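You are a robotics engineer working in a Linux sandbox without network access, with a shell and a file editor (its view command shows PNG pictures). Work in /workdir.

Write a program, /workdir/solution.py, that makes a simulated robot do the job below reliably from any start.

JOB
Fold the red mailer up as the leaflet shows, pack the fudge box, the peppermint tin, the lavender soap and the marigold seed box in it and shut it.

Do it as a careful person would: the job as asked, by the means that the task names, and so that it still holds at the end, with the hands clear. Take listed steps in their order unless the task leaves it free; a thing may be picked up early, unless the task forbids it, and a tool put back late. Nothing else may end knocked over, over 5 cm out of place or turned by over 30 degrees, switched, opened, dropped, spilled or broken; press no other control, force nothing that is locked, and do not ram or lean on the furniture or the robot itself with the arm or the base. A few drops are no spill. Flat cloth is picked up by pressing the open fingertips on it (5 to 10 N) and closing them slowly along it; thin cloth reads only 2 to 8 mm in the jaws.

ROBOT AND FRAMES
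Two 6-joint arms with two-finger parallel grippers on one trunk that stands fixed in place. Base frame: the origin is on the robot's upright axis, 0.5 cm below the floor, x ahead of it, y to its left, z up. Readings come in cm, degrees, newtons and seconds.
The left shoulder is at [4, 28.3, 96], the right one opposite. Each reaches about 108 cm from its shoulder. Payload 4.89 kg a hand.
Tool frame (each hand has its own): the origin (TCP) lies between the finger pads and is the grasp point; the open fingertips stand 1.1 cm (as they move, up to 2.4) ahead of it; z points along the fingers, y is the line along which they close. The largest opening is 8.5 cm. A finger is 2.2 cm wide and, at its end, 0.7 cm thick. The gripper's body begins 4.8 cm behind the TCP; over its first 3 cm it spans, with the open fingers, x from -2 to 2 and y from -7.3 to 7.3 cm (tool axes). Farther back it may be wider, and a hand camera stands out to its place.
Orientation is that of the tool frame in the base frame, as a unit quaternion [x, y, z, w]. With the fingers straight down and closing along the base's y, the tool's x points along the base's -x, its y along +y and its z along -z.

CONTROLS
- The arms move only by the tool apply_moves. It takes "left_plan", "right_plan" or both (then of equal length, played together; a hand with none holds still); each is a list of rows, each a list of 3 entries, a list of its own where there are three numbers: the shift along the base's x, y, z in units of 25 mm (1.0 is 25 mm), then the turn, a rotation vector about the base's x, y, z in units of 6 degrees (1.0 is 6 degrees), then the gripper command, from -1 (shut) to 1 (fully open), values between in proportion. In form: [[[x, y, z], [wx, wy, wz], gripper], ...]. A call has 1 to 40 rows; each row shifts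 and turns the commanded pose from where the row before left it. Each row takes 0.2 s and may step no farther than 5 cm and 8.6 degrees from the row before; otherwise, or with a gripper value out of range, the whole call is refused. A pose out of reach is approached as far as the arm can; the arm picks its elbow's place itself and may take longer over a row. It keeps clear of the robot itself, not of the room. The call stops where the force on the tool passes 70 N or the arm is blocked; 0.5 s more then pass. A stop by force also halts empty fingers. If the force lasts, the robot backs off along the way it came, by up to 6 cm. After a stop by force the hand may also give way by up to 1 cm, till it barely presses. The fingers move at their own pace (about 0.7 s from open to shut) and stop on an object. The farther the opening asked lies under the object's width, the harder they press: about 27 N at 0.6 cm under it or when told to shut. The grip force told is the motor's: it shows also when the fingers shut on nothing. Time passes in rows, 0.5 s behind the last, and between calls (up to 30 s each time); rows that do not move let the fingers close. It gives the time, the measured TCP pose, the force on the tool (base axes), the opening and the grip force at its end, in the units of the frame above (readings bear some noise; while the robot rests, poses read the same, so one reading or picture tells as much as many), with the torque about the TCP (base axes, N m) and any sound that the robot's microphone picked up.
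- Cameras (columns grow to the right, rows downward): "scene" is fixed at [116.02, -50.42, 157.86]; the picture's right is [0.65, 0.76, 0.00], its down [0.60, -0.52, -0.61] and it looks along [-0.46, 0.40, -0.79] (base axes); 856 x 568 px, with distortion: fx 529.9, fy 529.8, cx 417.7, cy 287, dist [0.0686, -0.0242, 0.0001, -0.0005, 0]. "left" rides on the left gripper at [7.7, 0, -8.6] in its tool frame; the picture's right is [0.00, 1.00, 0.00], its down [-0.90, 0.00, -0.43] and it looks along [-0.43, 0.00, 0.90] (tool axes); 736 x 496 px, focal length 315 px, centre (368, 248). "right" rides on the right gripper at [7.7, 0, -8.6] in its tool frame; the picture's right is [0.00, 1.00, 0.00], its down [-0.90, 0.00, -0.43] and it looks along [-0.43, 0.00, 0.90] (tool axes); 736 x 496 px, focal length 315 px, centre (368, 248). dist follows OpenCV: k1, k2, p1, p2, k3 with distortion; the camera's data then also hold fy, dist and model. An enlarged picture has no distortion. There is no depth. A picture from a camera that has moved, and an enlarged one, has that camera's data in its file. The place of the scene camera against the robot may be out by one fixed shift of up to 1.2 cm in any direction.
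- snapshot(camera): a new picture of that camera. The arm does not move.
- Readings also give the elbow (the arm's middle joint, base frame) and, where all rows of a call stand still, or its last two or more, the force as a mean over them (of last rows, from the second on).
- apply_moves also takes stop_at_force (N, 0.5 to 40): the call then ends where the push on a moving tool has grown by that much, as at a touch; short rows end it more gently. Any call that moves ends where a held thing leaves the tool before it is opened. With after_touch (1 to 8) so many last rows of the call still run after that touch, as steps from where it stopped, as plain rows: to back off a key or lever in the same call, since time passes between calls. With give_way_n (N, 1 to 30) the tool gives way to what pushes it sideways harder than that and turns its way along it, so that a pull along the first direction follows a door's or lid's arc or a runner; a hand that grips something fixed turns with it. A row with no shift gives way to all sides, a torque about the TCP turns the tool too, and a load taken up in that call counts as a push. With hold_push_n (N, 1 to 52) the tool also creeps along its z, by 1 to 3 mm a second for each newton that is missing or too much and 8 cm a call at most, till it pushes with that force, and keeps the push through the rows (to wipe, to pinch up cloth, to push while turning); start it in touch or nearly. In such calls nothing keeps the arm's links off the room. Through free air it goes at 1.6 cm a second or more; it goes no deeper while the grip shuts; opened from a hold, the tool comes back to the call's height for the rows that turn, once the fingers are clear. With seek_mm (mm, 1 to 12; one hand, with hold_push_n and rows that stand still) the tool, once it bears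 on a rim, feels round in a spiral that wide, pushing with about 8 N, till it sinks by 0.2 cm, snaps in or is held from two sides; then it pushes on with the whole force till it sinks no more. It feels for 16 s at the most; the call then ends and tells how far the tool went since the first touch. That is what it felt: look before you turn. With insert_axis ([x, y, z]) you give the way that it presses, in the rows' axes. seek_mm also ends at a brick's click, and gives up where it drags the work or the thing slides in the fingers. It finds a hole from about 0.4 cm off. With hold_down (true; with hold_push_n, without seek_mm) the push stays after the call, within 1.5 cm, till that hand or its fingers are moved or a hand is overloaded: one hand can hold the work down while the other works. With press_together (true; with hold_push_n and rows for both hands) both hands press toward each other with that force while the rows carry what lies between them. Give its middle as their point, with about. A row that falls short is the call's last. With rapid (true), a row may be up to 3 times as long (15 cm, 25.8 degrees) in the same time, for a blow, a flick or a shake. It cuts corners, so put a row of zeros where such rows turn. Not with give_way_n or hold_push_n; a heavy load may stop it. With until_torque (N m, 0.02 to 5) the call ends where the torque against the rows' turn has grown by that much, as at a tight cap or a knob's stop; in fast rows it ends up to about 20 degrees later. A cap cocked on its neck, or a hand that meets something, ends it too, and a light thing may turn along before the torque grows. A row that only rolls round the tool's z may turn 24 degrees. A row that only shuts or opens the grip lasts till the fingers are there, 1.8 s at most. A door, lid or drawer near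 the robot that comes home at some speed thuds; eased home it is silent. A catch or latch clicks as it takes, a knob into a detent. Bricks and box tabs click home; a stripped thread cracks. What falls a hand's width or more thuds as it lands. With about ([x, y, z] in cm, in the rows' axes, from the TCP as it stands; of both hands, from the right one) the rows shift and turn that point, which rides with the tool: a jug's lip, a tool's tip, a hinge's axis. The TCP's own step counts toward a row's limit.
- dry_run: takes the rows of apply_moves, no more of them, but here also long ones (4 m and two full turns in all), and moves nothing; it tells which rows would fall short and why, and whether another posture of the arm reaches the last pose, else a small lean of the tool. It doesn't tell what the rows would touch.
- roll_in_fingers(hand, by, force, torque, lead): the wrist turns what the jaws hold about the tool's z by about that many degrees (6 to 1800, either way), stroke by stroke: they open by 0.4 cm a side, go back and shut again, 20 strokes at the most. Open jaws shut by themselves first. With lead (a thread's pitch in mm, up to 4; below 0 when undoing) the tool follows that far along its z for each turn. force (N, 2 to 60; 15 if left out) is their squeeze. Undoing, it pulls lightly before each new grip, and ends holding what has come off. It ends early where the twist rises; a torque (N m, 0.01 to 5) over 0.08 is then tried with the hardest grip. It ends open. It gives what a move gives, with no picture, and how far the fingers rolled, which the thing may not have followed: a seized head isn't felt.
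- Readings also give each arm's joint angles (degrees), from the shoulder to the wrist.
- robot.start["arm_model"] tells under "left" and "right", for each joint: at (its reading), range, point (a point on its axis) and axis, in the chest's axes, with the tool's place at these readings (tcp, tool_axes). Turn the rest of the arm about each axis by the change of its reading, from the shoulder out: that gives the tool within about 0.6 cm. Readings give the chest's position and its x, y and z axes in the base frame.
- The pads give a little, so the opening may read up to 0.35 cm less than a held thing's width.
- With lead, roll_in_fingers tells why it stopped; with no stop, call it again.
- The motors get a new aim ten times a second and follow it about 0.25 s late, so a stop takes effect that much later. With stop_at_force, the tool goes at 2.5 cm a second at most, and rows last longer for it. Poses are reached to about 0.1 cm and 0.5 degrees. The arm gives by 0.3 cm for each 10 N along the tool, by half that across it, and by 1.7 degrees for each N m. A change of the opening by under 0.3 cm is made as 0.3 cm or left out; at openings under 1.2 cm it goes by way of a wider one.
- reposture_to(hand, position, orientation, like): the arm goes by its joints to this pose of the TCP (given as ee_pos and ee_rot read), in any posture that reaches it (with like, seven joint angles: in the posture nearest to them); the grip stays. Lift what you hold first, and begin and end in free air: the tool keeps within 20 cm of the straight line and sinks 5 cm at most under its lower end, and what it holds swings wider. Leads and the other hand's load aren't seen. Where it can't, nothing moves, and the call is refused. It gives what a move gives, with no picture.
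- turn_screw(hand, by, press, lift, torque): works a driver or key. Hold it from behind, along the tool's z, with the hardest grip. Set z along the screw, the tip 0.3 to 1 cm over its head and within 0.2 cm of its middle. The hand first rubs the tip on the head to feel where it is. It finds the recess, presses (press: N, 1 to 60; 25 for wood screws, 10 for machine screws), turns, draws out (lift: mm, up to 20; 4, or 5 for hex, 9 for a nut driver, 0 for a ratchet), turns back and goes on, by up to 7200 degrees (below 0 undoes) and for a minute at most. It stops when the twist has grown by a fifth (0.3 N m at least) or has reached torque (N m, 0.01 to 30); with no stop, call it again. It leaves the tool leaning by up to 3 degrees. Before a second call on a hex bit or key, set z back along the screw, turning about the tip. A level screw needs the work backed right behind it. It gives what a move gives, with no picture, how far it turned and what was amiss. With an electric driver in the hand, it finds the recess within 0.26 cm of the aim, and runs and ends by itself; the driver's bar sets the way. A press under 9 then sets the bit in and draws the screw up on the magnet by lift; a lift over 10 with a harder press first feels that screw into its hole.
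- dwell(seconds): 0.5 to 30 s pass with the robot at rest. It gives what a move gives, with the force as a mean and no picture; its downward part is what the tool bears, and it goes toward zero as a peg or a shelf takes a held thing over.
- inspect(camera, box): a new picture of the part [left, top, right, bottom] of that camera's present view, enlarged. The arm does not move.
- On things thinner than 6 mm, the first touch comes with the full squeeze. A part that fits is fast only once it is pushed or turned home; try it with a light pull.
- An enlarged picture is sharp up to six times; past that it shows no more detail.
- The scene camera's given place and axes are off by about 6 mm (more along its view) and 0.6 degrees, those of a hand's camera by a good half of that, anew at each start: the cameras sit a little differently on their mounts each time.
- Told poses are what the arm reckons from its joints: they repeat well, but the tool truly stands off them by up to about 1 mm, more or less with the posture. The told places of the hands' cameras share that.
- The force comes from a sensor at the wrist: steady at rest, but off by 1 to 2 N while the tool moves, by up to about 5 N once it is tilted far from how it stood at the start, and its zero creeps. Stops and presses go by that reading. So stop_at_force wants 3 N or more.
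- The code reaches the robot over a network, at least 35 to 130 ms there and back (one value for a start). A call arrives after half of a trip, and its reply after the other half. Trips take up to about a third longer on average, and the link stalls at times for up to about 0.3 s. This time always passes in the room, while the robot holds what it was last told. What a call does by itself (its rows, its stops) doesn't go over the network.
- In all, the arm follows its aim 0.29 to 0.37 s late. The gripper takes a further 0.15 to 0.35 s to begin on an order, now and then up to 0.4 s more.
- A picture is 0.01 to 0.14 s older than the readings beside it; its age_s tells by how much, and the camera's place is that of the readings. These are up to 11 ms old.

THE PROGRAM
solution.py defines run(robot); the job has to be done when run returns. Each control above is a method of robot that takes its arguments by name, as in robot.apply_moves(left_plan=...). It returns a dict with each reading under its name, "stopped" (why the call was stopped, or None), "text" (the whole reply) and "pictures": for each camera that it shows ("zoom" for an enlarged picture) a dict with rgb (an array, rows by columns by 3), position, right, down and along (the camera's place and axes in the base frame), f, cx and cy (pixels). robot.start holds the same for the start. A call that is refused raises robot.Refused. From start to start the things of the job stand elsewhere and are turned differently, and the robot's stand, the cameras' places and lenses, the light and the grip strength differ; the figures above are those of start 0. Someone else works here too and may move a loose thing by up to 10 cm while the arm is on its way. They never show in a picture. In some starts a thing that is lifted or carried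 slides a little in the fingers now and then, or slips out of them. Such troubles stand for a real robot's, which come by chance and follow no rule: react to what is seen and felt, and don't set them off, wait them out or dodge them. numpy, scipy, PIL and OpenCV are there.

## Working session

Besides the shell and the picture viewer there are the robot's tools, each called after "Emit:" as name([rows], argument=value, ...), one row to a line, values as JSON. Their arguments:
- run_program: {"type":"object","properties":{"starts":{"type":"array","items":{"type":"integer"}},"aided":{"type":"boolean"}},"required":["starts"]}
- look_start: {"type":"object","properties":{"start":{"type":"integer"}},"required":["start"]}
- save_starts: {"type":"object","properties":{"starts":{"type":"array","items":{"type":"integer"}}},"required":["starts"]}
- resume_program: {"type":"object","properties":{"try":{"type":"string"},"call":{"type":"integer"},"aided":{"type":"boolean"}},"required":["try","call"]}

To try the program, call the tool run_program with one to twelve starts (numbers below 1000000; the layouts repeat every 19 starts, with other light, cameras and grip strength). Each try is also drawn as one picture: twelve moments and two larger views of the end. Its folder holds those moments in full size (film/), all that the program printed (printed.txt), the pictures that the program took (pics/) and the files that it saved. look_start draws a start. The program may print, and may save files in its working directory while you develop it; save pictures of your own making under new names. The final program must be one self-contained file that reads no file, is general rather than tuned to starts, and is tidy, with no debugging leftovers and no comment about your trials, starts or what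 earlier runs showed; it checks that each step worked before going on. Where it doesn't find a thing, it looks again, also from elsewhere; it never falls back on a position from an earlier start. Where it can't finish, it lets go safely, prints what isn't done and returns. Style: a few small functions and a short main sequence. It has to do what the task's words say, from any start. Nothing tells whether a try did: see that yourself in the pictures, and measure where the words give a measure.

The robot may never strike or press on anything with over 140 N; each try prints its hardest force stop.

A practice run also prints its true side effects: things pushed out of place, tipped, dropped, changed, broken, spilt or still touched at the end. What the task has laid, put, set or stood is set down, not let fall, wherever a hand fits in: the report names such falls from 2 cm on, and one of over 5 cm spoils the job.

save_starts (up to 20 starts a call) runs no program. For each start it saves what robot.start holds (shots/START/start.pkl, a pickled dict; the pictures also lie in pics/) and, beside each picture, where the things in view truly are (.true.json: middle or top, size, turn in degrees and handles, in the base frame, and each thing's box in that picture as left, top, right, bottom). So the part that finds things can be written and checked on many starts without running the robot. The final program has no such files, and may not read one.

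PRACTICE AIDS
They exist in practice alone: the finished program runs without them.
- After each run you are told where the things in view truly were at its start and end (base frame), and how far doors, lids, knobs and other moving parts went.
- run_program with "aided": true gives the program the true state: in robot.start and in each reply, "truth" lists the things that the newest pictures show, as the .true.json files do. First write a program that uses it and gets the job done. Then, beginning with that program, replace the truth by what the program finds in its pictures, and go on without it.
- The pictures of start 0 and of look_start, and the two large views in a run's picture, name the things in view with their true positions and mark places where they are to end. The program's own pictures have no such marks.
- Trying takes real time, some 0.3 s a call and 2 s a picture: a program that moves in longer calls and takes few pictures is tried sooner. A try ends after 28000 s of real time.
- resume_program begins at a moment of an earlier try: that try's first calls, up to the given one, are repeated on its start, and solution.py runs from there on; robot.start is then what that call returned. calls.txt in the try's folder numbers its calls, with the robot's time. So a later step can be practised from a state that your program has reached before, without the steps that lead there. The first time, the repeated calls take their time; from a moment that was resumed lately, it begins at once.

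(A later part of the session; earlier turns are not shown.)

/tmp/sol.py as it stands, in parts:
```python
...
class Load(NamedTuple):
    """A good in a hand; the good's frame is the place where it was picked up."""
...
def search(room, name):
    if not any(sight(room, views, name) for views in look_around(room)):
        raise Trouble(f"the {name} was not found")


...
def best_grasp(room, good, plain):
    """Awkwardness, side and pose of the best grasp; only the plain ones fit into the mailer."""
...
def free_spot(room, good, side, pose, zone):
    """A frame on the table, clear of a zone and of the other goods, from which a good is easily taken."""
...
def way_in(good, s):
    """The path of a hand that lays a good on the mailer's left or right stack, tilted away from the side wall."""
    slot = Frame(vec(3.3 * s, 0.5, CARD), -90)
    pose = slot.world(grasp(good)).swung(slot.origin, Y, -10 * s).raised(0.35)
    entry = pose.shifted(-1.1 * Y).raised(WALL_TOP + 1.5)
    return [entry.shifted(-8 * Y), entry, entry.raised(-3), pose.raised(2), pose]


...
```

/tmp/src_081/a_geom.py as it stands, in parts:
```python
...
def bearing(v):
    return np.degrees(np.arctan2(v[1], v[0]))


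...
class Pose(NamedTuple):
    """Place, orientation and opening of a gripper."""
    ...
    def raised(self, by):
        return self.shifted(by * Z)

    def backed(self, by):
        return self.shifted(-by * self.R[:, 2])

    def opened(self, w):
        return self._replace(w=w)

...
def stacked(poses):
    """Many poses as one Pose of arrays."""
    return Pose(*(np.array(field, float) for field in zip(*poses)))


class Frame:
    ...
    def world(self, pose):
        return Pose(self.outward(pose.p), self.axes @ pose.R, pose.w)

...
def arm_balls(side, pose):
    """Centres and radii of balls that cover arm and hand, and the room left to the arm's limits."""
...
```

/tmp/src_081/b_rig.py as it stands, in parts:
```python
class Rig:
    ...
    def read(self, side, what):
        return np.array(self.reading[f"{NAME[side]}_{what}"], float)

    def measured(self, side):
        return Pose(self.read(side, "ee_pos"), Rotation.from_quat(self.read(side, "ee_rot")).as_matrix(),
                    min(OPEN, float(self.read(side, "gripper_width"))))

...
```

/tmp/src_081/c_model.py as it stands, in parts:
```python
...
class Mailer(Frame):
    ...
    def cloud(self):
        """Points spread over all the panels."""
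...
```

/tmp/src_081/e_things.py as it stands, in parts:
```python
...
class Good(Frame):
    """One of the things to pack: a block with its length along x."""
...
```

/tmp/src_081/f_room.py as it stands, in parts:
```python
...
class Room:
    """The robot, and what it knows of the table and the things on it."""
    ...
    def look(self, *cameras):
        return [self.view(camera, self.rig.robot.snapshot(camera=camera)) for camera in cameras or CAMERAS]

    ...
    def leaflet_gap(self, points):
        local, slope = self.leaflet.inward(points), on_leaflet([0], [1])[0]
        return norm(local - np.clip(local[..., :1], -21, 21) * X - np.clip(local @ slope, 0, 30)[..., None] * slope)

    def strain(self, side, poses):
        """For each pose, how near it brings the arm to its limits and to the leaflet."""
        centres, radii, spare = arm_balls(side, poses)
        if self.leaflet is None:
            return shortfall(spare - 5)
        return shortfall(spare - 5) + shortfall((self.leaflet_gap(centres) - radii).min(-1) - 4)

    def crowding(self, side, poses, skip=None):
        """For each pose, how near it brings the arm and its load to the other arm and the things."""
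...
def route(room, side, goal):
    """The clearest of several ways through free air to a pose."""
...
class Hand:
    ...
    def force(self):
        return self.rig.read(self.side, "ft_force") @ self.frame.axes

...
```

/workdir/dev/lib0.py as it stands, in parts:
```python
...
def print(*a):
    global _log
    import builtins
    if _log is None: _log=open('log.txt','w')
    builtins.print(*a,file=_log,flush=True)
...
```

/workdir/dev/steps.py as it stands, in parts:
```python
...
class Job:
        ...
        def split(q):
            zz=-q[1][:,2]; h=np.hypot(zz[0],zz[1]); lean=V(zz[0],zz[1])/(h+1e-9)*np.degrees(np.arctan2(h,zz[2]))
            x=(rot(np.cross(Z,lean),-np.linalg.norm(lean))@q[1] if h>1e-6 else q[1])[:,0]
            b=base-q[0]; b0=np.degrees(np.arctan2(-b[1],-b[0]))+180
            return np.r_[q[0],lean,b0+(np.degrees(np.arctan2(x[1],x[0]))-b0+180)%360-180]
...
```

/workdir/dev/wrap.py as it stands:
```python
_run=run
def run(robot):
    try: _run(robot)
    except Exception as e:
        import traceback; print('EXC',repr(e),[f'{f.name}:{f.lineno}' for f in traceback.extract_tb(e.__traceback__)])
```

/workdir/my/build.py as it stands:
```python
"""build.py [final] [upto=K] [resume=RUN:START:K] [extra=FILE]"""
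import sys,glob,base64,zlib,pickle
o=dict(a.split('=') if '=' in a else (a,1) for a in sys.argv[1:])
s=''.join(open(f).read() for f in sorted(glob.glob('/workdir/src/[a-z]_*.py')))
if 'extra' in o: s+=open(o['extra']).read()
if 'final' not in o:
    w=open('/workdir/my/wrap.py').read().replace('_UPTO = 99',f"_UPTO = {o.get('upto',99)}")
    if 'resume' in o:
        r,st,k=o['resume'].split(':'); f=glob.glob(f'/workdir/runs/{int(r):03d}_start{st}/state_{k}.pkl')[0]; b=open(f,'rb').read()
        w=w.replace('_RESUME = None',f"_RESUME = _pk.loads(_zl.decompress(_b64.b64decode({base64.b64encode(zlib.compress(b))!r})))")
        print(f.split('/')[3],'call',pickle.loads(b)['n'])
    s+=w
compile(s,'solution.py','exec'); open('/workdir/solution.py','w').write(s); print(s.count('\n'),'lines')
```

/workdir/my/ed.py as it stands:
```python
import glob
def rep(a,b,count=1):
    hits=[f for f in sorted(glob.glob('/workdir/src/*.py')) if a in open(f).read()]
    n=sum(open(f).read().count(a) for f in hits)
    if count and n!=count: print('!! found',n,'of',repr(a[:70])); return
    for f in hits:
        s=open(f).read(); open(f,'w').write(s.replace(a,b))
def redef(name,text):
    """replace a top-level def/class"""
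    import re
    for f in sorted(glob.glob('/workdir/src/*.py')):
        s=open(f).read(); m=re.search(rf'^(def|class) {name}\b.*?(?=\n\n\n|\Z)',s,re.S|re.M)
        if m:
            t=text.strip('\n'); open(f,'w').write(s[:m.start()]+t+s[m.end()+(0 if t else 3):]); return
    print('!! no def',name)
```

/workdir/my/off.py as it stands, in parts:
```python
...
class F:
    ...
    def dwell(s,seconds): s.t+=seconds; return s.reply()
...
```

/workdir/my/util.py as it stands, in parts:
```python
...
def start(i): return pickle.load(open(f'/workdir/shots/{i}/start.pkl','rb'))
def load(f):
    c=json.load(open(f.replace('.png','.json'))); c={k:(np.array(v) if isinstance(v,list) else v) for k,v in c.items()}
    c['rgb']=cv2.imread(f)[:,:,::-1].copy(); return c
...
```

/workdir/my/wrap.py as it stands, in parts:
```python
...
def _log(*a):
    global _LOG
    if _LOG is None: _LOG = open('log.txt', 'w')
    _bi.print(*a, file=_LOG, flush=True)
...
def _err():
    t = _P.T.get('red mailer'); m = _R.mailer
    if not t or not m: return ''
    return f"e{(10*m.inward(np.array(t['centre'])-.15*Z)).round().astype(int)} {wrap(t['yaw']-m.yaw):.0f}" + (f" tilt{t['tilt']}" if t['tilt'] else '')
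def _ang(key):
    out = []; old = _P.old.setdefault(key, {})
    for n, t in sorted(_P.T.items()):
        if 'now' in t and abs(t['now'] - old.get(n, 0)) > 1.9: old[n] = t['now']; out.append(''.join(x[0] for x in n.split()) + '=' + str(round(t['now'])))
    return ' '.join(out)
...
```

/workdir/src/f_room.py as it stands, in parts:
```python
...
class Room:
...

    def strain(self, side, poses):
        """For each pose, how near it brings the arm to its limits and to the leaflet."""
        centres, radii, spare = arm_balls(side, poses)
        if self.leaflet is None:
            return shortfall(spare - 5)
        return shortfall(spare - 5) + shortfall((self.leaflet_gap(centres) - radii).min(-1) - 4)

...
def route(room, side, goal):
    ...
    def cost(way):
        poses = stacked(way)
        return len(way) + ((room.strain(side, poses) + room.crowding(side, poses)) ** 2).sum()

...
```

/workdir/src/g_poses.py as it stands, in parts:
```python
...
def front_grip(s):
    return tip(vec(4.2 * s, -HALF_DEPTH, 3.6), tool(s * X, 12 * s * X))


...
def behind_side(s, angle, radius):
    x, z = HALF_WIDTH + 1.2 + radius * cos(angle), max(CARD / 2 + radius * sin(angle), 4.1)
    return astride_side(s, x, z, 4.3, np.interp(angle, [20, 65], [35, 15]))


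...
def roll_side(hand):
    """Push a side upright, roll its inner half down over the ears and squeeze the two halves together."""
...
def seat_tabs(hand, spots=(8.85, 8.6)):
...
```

```bash
cd /workdir; ls runs/095_start210/pics | tail -4; python3 my/mont.py /tmp/m.png 2 1 runs/082_start210/pics/592_scene.png $(ls runs/095_start210/pics/*scene.png | tail -1); grep -n "on_leaflet" src/*.py; sed -n '/^def on_leaflet/,/^def map_points/p' src/d_vision.py src/e_things.py | head -40
```

```text
619_left.json
619_left.png
620_scene.json
620_scene.png
src/d_vision.py:118:def on_leaflet(across, up):
src/d_vision.py:126:    drawings = on_leaflet(np.r_[columns - 1.5, columns + 1.5], np.r_[rows - 1, rows + 1])
src/d_vision.py:127:    paper = np.vstack([on_leaflet([-20, -6.7, 6.7, 20], [*rows, 9.2, 18.2, 26]),
src/d_vision.py:128:                       on_leaflet(columns, [0.3, 9.2, 18.2, 29])])
src/e_things.py:11:            votes[view.silhouette([leaflet.outward(on_leaflet([-22, 22], [0, 31]))])] = 0
src/f_room.py:31:        local, slope = self.leaflet.inward(points), on_leaflet([0], [1])[0]
def on_leaflet(across, up):
    """Points of the leaflet's leaning board, from the middle of its foot."""
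    return grid(across, up) @ np.array([X, vec(0, sin(27), cos(27))])


def find_leaflet(views, z):
    """The frame of the leaflet's foot, found by its three rows of red drawings, or None."""
    columns, rows = np.array([-13.3, 0, 13.3]), np.array([4.6, 13.2, 21.6])
    drawings = on_leaflet(np.r_[columns - 1.5, columns + 1.5], np.r_[rows - 1, rows + 1])
    paper = np.vstack([on_leaflet([-20, -6.7, 6.7, 20], [*rows, 9.2, 18.2, 26]),
                       on_leaflet(columns, [0.3, 9.2, 18.2, 29])])
    match, frame = find_pattern(views, drawings, paper, z)
    return frame if match > 1.1 else None


def find_edges(view, mailer, names, leeway):
    """Outline points of the named panels, the picture's outward normals there and the red edges seen."""
    panels, eye = mailer.panels(), view.place()[0]
    faces = {name: outline + normal * CARD / 2 * np.sign((eye - outline[0]) @ normal)
             for name, (outline, normal) in panels.items()}
    covered = view.silhouette(faces.values())
    points, normals = [], []
    for name in names:
        spots, directions = along_outline(faces[name], 0.6)
        pixels = view.project(spots)
        outward = (view.project(spots + 0.05 * directions) - pixels)[:, ::-1] * [1, -1]
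        outward *= np.sign(((pixels - view.project(faces[name].mean(0))) * outward).sum(1))[:, None]
        points.append(spots)
        normals.append(outward / (norm(outward)[:, None] + 1e-9))
    points, normals = np.vstack(points), np.vstack(normals)
    pixels, span = view.project(points), np.clip(leeway * view.scale(points), 3, 40)[:, None]
    steps = np.arange(-44, 44.1, 0.5)
    lines = pixels[:, None] + steps[:, None] * normals[:, None]
    free = ~((read_pixels(covered, lines) > 0.5) & (steps > 2) & (steps < span + 4)).any(1)
    fall = -ndimage.gaussian_filter1d(read_pixels(view.redness, lines), 1.5, order=1)
    peak, each = np.where(abs(steps) <= span, fall, -1).argmax(1), np.arange(len(points))
    before, at, after = (fall[each, peak + k] for k in (-1, 0, 1))
    between = np.clip(0.25 * (after - before) / np.maximum(2 * at - before - after, 1e-6), -0.5, 0.5)
    seen = pixels + (steps[peak] + between)[:, None] * normals
    inside, outside = seen - 2.5 * normals, seen + 3 * normals
```

View /tmp/m.png

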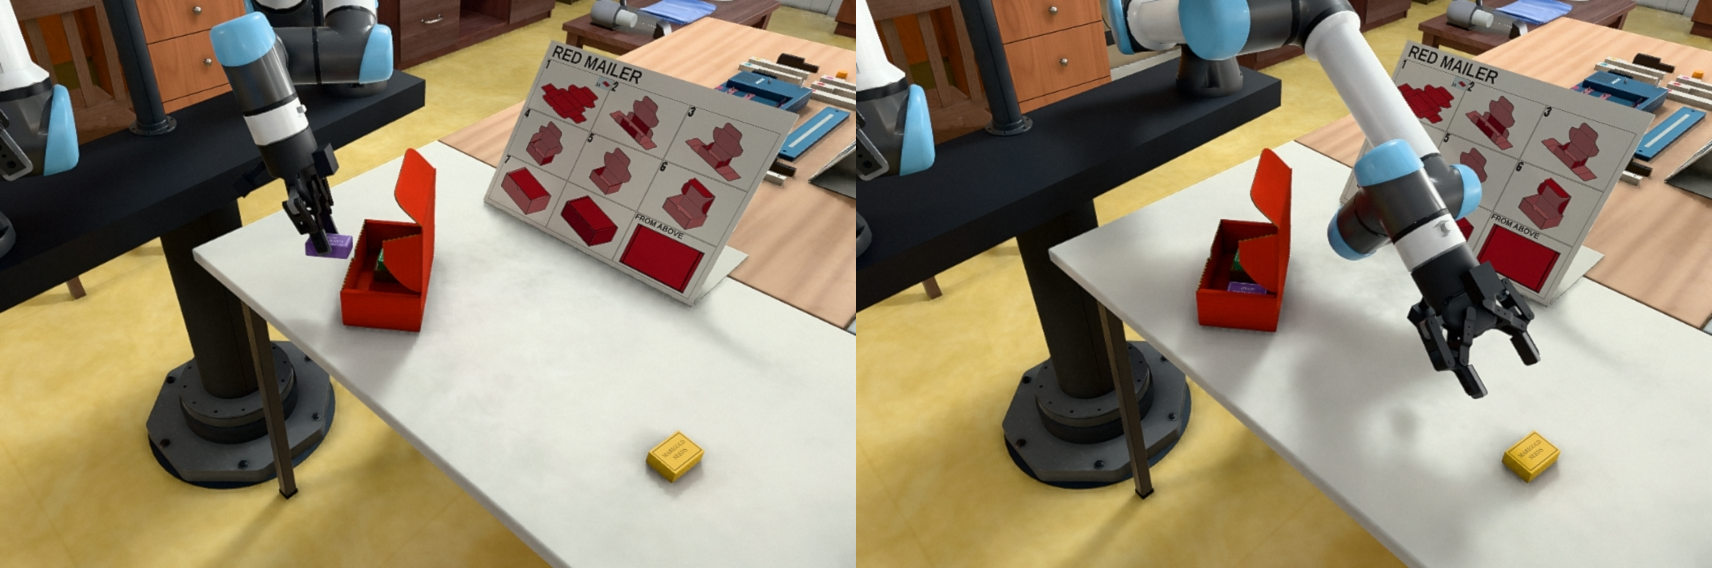

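```bash
cd /workdir; python3 my/build.py final >/dev/null; cat > /tmp/t210.py <<'E'
import sys,pickle,types; sys.path.insert(0,'/workdir')
from solution import *
np.set_printoptions(precision=1,suppress=True,linewidth=200)
d=pickle.load(open('runs/083_start210/state_8.pkl','rb'))
mk = lambda c, v: (o := c.__new__(c), o.__dict__.update(v))[0]
room=Room.__new__(Room); room.rig=types.SimpleNamespace(aim={s:Pose(*p) for s,p in d['aim'].items()},load=None)
room.table=d['table']; room.work_spot=d['ws']; room.mailer=mk(Mailer,d['mailer']); room.leaflet=mk(Frame,d['leaflet']); room.goods={n:mk(Good,v) for n,v in d['goods'].items() if 'mari' in n}
m=room.mailer; m.origin[:2]=56.3,-1.5; m.yaw=-57
m.angles.update({(n,s):90 for n in ('outer','top','inner','front ear','back ear','wing') for s in SIDES},tuck=45)
print(vars(room.leaflet))
g=room.goods['marigold seed box']
def show(t,way):
    P=stacked(way); c,r,sp=arm_balls(-1,P); gap=room.leaflet_gap(c)-r; k=np.unravel_index(gap.argmin(),gap.shape)
    print(t,len(way),'min gap',gap.min().round(1),'at',k,c[k],'tcp',P.p[k[0]],'zmax',P.p[:,2].max().round(),'spare',sp.min().round(1),'crowd',room.crowding(-1,P).max().round(1))
cost,side,pose=best_grasp(room,g,False); print(cost,side,g.world(pose).p)
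room.rig.aim[side]=g.world(pose).raised(1.5); room.rig.load=Load(side,room.goods.pop(g.name),pose)
f=free_spot(room,g,side,pose,m.cloud()); print(vars(f))
w=route(room,side,f.world(pose.raised(1.5))); show('relay',w)
room.rig.load=None; room.rig.aim[side]=w[-1].raised(2); g=room.goods[g.name]=Good(g.name,f.origin,f.yaw,g.size)
cost,side,pose=best_grasp(room,g,True); print(cost,side)
w=route(room,side,g.world(pose.backed(5).raised(5).opened(OPEN))); show('look',w)
room.rig.aim[side]=g.world(pose).raised(1.5); room.rig.load=Load(side,room.goods.pop(g.name),pose)
w=route(room,side,m.world(way_in(g,1)[0])); show('in',w)
E
python3 /tmp/t210.py
cat > solution.py <<'E'
def run(robot):
    r=robot.snapshot(camera='scene')
    r=robot.dwell(seconds=.5)
    print({k:v for k,v in r.items() if k in ('left_ee_pos','left_joint angles')})
E
```

```text
{'origin': array([73., 28., 73.]), 'yaw': -8}
26.491472377865787 -1 [101.2  -3.7  76.3]
{'origin': array([44. , 25. , 73.8]), 'yaw': np.float64(155.89776549883888)}
relay 25 min gap 1.2 at (np.int64(13), np.int64(15)) [71.6 27.8 76.9] tcp [72.2 24.8 77.8] zmax 78.0 spare 3.9 crowd 3.8
0.0 -1
look 17 min gap 10.5 at (np.int64(15), np.int64(15)) [43.7 30.2 86.2] tcp [41.7 26.  86.4] zmax 86.0 spare 5.9 crowd 0.0
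in 18 min gap 10.8 at (np.int64(0), np.int64(15)) [43.  25.1 77.4] tcp [41.8 23.2 78.7] zmax 85.0 spare 5.0 crowd 0.0
```

```bash
cd /workdir; python3 my/build.py final >/dev/null; cat > /tmp/t210b.py <<'E'
src=open('/tmp/t210.py').read().split("w=route(")[0]; exec(src)
import solution, builtins
def mymin(*a,key=None,**k):
    if key and isinstance(a[0],list) and isinstance(a[0][0],list):
        for i,w in sorted(enumerate(a[0]),key=lambda t:key(t[1]))[:10]: print(i,round(key(w)),end=' '); show('',w)
    return builtins.min(*a,key=key,**k)
solution.min=mymin
route(room,side,f.world(pose.raised(1.5)))
E
python3 /tmp/t210b.py | cut -c1-150
python3 - <<'E'
# error of the leaflet estimate against the truth
import glob,pickle,re,json,numpy as np
tr={}
for f in glob.glob('/workdir/shots/*/pics/*scene.true.json'):
    j=json.load(open(f)); j=j if isinstance(j,list) else j.get('things',[])
    for t in j:
        if 'leaflet' in t['name']: tr[int(f.split('/')[3])]=t
E=[]
for f in sorted(glob.glob('/workdir/runs/0[78]*/state_1.pkl')):
    s=int(re.search(r'start(\d+)',f)[1]); d=pickle.load(open(f,'rb'))['leaflet']
    if s in tr:
        t=tr[s]; a=np.radians(d['yaw']); R=np.array([[np.cos(a),-np.sin(a)],[np.sin(a),np.cos(a)]])
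        E.append([*((np.array(t['centre'][:2])-d['origin'][:2])@R),t['yaw']-d['yaw']])
E=np.array(E); print(len(E),E.mean(0),E.std(0),E.min(0),E.max(0)); print(t)
E
```

```text
{'origin': array([73., 28., 73.]), 'yaw': -8}
26.491472377865787 -1 [101.2  -3.7  76.3]
{'origin': array([44. , 25. , 73.8]), 'yaw': np.float64(155.89776549883888)}
3 155  25 min gap 1.2 at (np.int64(13), np.int64(15)) [71.6 27.8 76.9] tcp [72.2 24.8 77.8] zmax 78.0 spare 3.9 crowd 3.8
8 155  25 min gap 1.2 at (np.int64(13), np.int64(15)) [71.6 27.8 76.9] tcp [72.2 24.8 77.8] zmax 78.0 spare 3.9 crowd 3.8
13 283  29 min gap 3.0 at (np.int64(15), np.int64(15)) [71.6 27.8 80.9] tcp [72.2 24.8 81.8] zmax 82.0 spare 1.6 crowd 2.6
18 296  31 min gap 5.3 at (np.int64(16), np.int64(15)) [71.6 27.8 85.9] tcp [72.2 24.8 86.8] zmax 87.0 spare 1.7 crowd 0.0
23 424  35 min gap 8.0 at (np.int64(18), np.int64(15)) [71.6 27.8 91.9] tcp [72.2 24.8 92.8] zmax 93.0 spare 1.7 crowd 0.0
21 541  35 min gap 9.9 at (np.int64(33), np.int64(19)) [46.4 22.9 77.1] tcp [43.2 23.2 77.8] zmax 93.0 spare 1.7 crowd 7.5
25 736  39 min gap 9.9 at (np.int64(37), np.int64(19)) [46.4 22.9 77.1] tcp [43.2 23.2 77.8] zmax 100.0 spare 1.6 crowd 0.0
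27 738  41 min gap 9.9 at (np.int64(39), np.int64(19)) [46.4 22.9 77.1] tcp [43.2 23.2 77.8] zmax 100.0 spare 1.6 crowd 0.0
28 738  41 min gap 9.9 at (np.int64(39), np.int64(19)) [46.4 22.9 77.1] tcp [43.2 23.2 77.8] zmax 100.0 spare 1.6 crowd 0.0
29 743  41 min gap 9.9 at (np.int64(39), np.int64(19)) [46.4 22.9 77.1] tcp [43.2 23.2 77.8] zmax 100.0 spare 1.6 crowd 0.0<stdin>:14: RuntimeWarning: Mean of empty slice.
numpy/_core/_methods.py:144: RuntimeWarning: invalid value encountered in scalar divide
  ret = ret.dtype.type(ret / rcount)
numpy/_core/_methods.py:222: RuntimeWarning: Degrees of freedom <= 0 for slice
  ret = _var(a, axis=axis, dtype=dtype, out=out, ddof=ddof,
numpy/_core/_methods.py:180: RuntimeWarning: invalid value encountered in divide
  arrmean = um.true_divide(arrmean, div, out=arrmean,
numpy/_core/_methods.py:214: RuntimeWarning: invalid value encountered in scalar divide
  ret = ret.dtype.type(ret / rcount)
Traceback (most recent call last):
  File "<stdin>", line 14, in <module>
ValueError: zero-size array to reduction operation minimum which has no identity
```

```bash
cd /workdir; python3 - <<'E'
import sys; sys.path.insert(0,'my')
from ed import *
rep('def strain(self, side, poses):','def strain(self, side, poses, berth=4):')
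rep('(self.leaflet_gap(centres) - radii).min(-1) - 4)','(self.leaflet_gap(centres) - radii).min(-1) - berth)')
rep('((room.strain(side, poses) + room.crowding(side, poses)) ** 2).sum()','((room.strain(side, poses, berth=5.5) + room.crowding(side, poses)) ** 2).sum()')
E
python3 my/build.py final >/dev/null; python3 /tmp/t210b.py | cut -c1-150 | sed -n 4,7p; ls shots | head -30 | tr '\n' ' '; ls shots/0 shots/0/pics
python3 - <<'E'
import glob,pickle,re,json,numpy as np
tr={}
for f in glob.glob('/workdir/shots/**/*.true.json',recursive=True):
    j=json.load(open(f)); j=j if isinstance(j,list) else [x for v in j.values() if isinstance(v,list) for x in v if isinstance(x,dict)]
    for t in j:
        if t['name']=='mailer leaflet': tr[int(f.split('/')[3])]=t
print(len(tr)); print({s:(tr[s]['centre'],tr[s]['yaw']) for s in tr if s%19==1})
E=[]
for f in sorted(glob.glob('/workdir/runs/0[678]*/state_1.pkl')):
    s=int(re.search(r'start(\d+)',f)[1]); d=pickle.load(open(f,'rb'))['leaflet']
    if s in tr:
        t=tr[s]; a=np.radians(d['yaw']); R=np.array([[np.cos(a),-np.sin(a)],[np.sin(a),np.cos(a)]])
        E.append([*((np.array(t['centre'][:2])-d['origin'][:2])@R),t['yaw']-d['yaw']])
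E=np.array(E)
if len(E): print(len(E),E.mean(0),E.std(0),E.min(0),E.max(0))
E
```

```text
18 296  31 min gap 5.3 at (np.int64(16), np.int64(15)) [71.6 27.8 85.9] tcp [72.2 24.8 86.8] zmax 87.0 spare 1.7 crowd 0.0
13 337  29 min gap 3.0 at (np.int64(15), np.int64(15)) [71.6 27.8 80.9] tcp [72.2 24.8 81.8] zmax 82.0 spare 1.6 crowd 2.6
23 424  35 min gap 8.0 at (np.int64(18), np.int64(15)) [71.6 27.8 91.9] tcp [72.2 24.8 92.8] zmax 93.0 spare 1.7 crowd 0.0
21 541  35 min gap 9.9 at (np.int64(33), np.int64(19)) [46.4 22.9 77.1] tcp [43.2 23.2 77.8] zmax 93.0 spare 1.7 crowd 7.5
0 1 10 11 12 13 14 15 16 17 18 19 2 20 21 28 3 32 33 36 37 38 4 47 5 51 55 6 7 8 shots/0:
pics
start.pkl

shots/0/pics:
000_left.json
000_left.png
000_left.true.json
000_right.json
000_right.png
000_right.true.json
000_scene.json
000_scene.png
000_scene.true.json
23
{20: ([74.1, 36.5, 87.0], -6.0), 1: ([74.1, 36.5, 87.0], -6.0)}
3 [-0.37061753  9.32923861 -0.33333333] [0.29939805 0.12238102 0.47140452] [-0.65507371  9.21944315 -1.        ] [0.04322113 9.5        0.        ]
```

```bash
cd /workdir; cat > /tmp/x_probe.py <<'E'

def probe(room):
    m = room.mailer; now = room.rig.measured(1); want = behind_side(1, 22, 15)
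    R = now.R @ want.R.T; m.yaw = bearing(R[:, 0]); m.origin = now.p - m.axes @ want.p
    room.rig.aim = {1: now.opened(4.3), -1: m.world(front_grip(-1).raised(-0.3 if room.hand(-1).grip < 45 else 0))}
    m.origin = m.origin + m.axes @ vec(0.15, 0)
    hand = room.hand(1); go = hand.go
    def spy(*a, **k):
        r = go(*a, **k); room.look("scene", "right"); _log(_P.n, _err(), _ang('p'), hand.force.round(), room.hand(-1).force.round(), room.hand(-1).grip); return r
    hand.go = spy; room.look(); _log(_err(), _ang('p'))
    try: roll_side(hand); seat_tabs(hand)
    except Trouble as e: _log(e)
    _log('clicks', room.rig.clicks)
    raise SystemError
def stages():
    yield "probe", probe, {}
E
python3 my/build.py resume=83:206:7b extra=/tmp/x_probe.py
```

```text
083_start206 call 274
1993 lines
```

Emit:
resume_program(try="082_start206", call=274, aided=true)

```text
start 206: the program ran to its end; ended at 591 s after 50 calls; force stops 0; side effects: gift box front is still touched; picture: runs/096_start206/film.png
truly, at the start (base frame, cm): red mailer middle [65.3, -7.8, 74.0], turned 2.0 degrees; fudge box middle [36.1, -20.1, 74.8], turned -16.0 degrees; red mailer inside top [65.3, -7.4, 74.1], turned 2.0 degrees; peppermint tin middle [43.9, 4.2, 74.7], turned 127.0 degrees; lavender soap middle [105.0, -12.7, 74.8], turned -98.0 degrees; marigold seed box middle [93.5, -3.8, 74.8], turned -144.0 degrees; mailer leaflet middle [69.7, 32.5, 87.1], turned -2.0 degrees; red mailer front wall middle [65.7, -16.6, 74.0], turned to 0.0 degrees (shut 90.0, open 0.0); red mailer left front ear middle [54.2, -17.0, 74.0], turned to -0.0 degrees (shut 90.0, open 0.0); red mailer left lid wing middle [54.0, 9.2, 74.0], turned to 0.0 degrees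 (shut 90.0, open 0.0); red mailer tuck flap middle [64.2, 17.9, 74.0], turned to -0.0 degrees (shut 90.0, open 0.0); red mailer lid middle [64.6, 9.6, 74.0], turned to -0.0 degrees (shut 90.0, open 0.0); red mailer right front ear middle [77.1, -16.0, 74.0], turned to -0.0 degrees (shut 90.0, open 0.0); red mailer left back ear middle [53.4, 0.3, 74.0], turned to 0.0 degrees (shut 90.0, open 0.0); red mailer back wall middle [64.9, 1.0, 74.0], turned to -0.0 degrees (shut 90.0, open 0.0); red mailer right lid wing middle [75.1, 10.1, 74.0], turned to 0.0 degrees (shut 90.0, open 0.0)
truly, at the end (base frame, cm): red mailer middle [55.2, -2.2, 74.0], turned -58.0 degrees; fudge box middle [36.1, -20.1, 74.8], turned -16.0 degrees; red mailer inside top [55.5, -2.0, 74.2], turned -58.0 degrees; peppermint tin middle [28.0, 7.1, 74.7], turned 122.0 degrees; lavender soap middle [105.0, -12.7, 74.8], turned -98.0 degrees; marigold seed box middle [93.5, -3.8, 74.8], turned -144.0 degrees; red mailer front wall middle [50.4, -5.2, 77.1], turned to 89.9 degrees (shut 90.0, open 0.0); red mailer right wall top middle [60.0, -9.9, 80.4], turned to 84.1 degrees (shut 90.0, open 0.0); red mailer left front ear middle [47.8, 3.6, 77.0], turned to 93.0 degrees (shut 90.0, open 0.0); red mailer right lid wing middle [65.8, -8.0, 85.9], turned to 0.9 degrees (shut 90.0, open 0.0); red mailer right outer wall middle [60.2, -10.1, 77.2], turned to 89.6 degrees (shut 90.0, open 0.0); red mailer right inner wall middle [59.8, -9.5, 77.3], turned to 95.2 degrees (shut 90.0, open 0.0); red mailer right front ear middle [57.3, -11.5, 77.0], turned to 89.5 degrees (shut 90.0, open 0.0); red mailer right back ear middle [62.7, -8.1, 77.1], turned to 89.5 degrees (shut 90.0, open 0.0);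 red mailer left outer wall middle [49.0, 7.7, 76.1], turned to 42.8 degrees (shut 90.0, open 0.0); red mailer left back ear middle [53.0, 7.3, 77.1], turned to 84.4 degrees (shut 90.0, open 0.0)
truly, parts that move: red mailer front wall turns from 90 (shut) to 0 (open) degrees: 0 at the start, 0 to 89.9 on the way, 89.9 at the end; red mailer left front ear turns from 90 (shut) to 0 (open) degrees: -0 at the start, -0 to 93 on the way, 93 at the end; red mailer left lid wing turns from 90 (shut) to 0 (open) degrees: 0 at the start, 0 to 0 on the way, 0 at the end; red mailer tuck flap turns from 90 (shut) to 0 (open) degrees: -0 at the start, -0 to -0 on the way, -0 at the end; red mailer lid turns from 90 (shut) to 0 (open) degrees: -0 at the start, -0 to -0 on the way, -0 at the end; red mailer right front ear turns from 90 (shut) to 0 (open) degrees: -0 at the start, -0 to 92.1 on the way, 89.5 at the end; red mailer left back ear turns from 90 (shut) to 0 (open) degrees: 0 at the start, 0 to 84.5 on the way, 84.4 at the end; red mailer back wall turns from 90 (shut) to 0 (open) degrees: -0 at the start, -0 to 85.7 on the way, 85.7 at the end
```

```bash
cd /workdir; cat runs/096_start206/log.txt | sed 's/\. / /g; s/\.\]/]/g; s/  */ /g' | cut -c1-180
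```

```text
#0 probe call 276 t=537
e[-5 1 0] 0 bw=86 fw=90 lbe=84 lfe=93 low=43 lwt=6 rfe=92
284 e[-5 1 0] 0 rbe=89 riw=3 row=84 rwt=4 [ 2 -1 0] [1 0 0] 78.0
287 e[-6 1 0] 0 rbe=91 row=90 rwt=8 [ 5 -2 6] [-3 -0 -0] 78.8
291 e[-5 1 0] 0 riw=11 rwt=14 [ 5 -2 2] [-2 -0 1] 78.7
294 e[-6 1 0] 0 rwt=39 [ 3 -2 3] [-1 0 -0] 78.7
297 e[-4 1 0] 0 riw=66 rwt=95 [-4 0 4] [4 1 0] 78.6
 298 probe/roll_side/spy heard: click, click
300 e[-3 1 0] -1 rfe=90 riw=96 rwt=84 [-7 0 3] [ 7 -1 0] 78.2
304 e[-4 1 0] 0 [ 1 1 -0] [1 0 1] 78.3
307 e[-4 1 0] 0 [ 1 1 -0] [1 0 0] 78.9
312 e[-5 1 0] 0 [-2 -7 30] [2 1 0] 77.7
315 e[-5 1 0] 0 [ 1 -2 2] [ 2 -0 0] 78.7
318 e[-5 1 0] 0 [-1 -8 34] [2 1 0] 78.2
321 e[-5 1 0] 0 [ 1 -2 2] [ 1 -1 0] 78.3
324 e[-5 1 0] 0 [ 1 -2 1] [ 1 -0 0] 78.2
clicks 2
EXC SystemError() ['run:1991', 'run:1874', 'carry_out:1860', 'g:1966', 'probe:1892']
END 324 t=590 bw=86 fw=90 lbe=84 lfe=93 low=43 lwt=6 rbe=90 rfe=90 riw=95 row=90 rwt=84
```

```bash
cd /workdir; python3 my/build.py final; python3 my/lint.py; rm -rf /tmp/src_097; cp -r src /tmp/src_097; python3 my/build.py; df -h /workdir | tail -1
```

```text
1878 lines
unused {'_', 'run'}
undefined set()
long solve_arm 25
long die_cut 26
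long find_edges 27
long best_place 25
1977 lines
/dev/vda        252G  8.3G   73G  11% /
```

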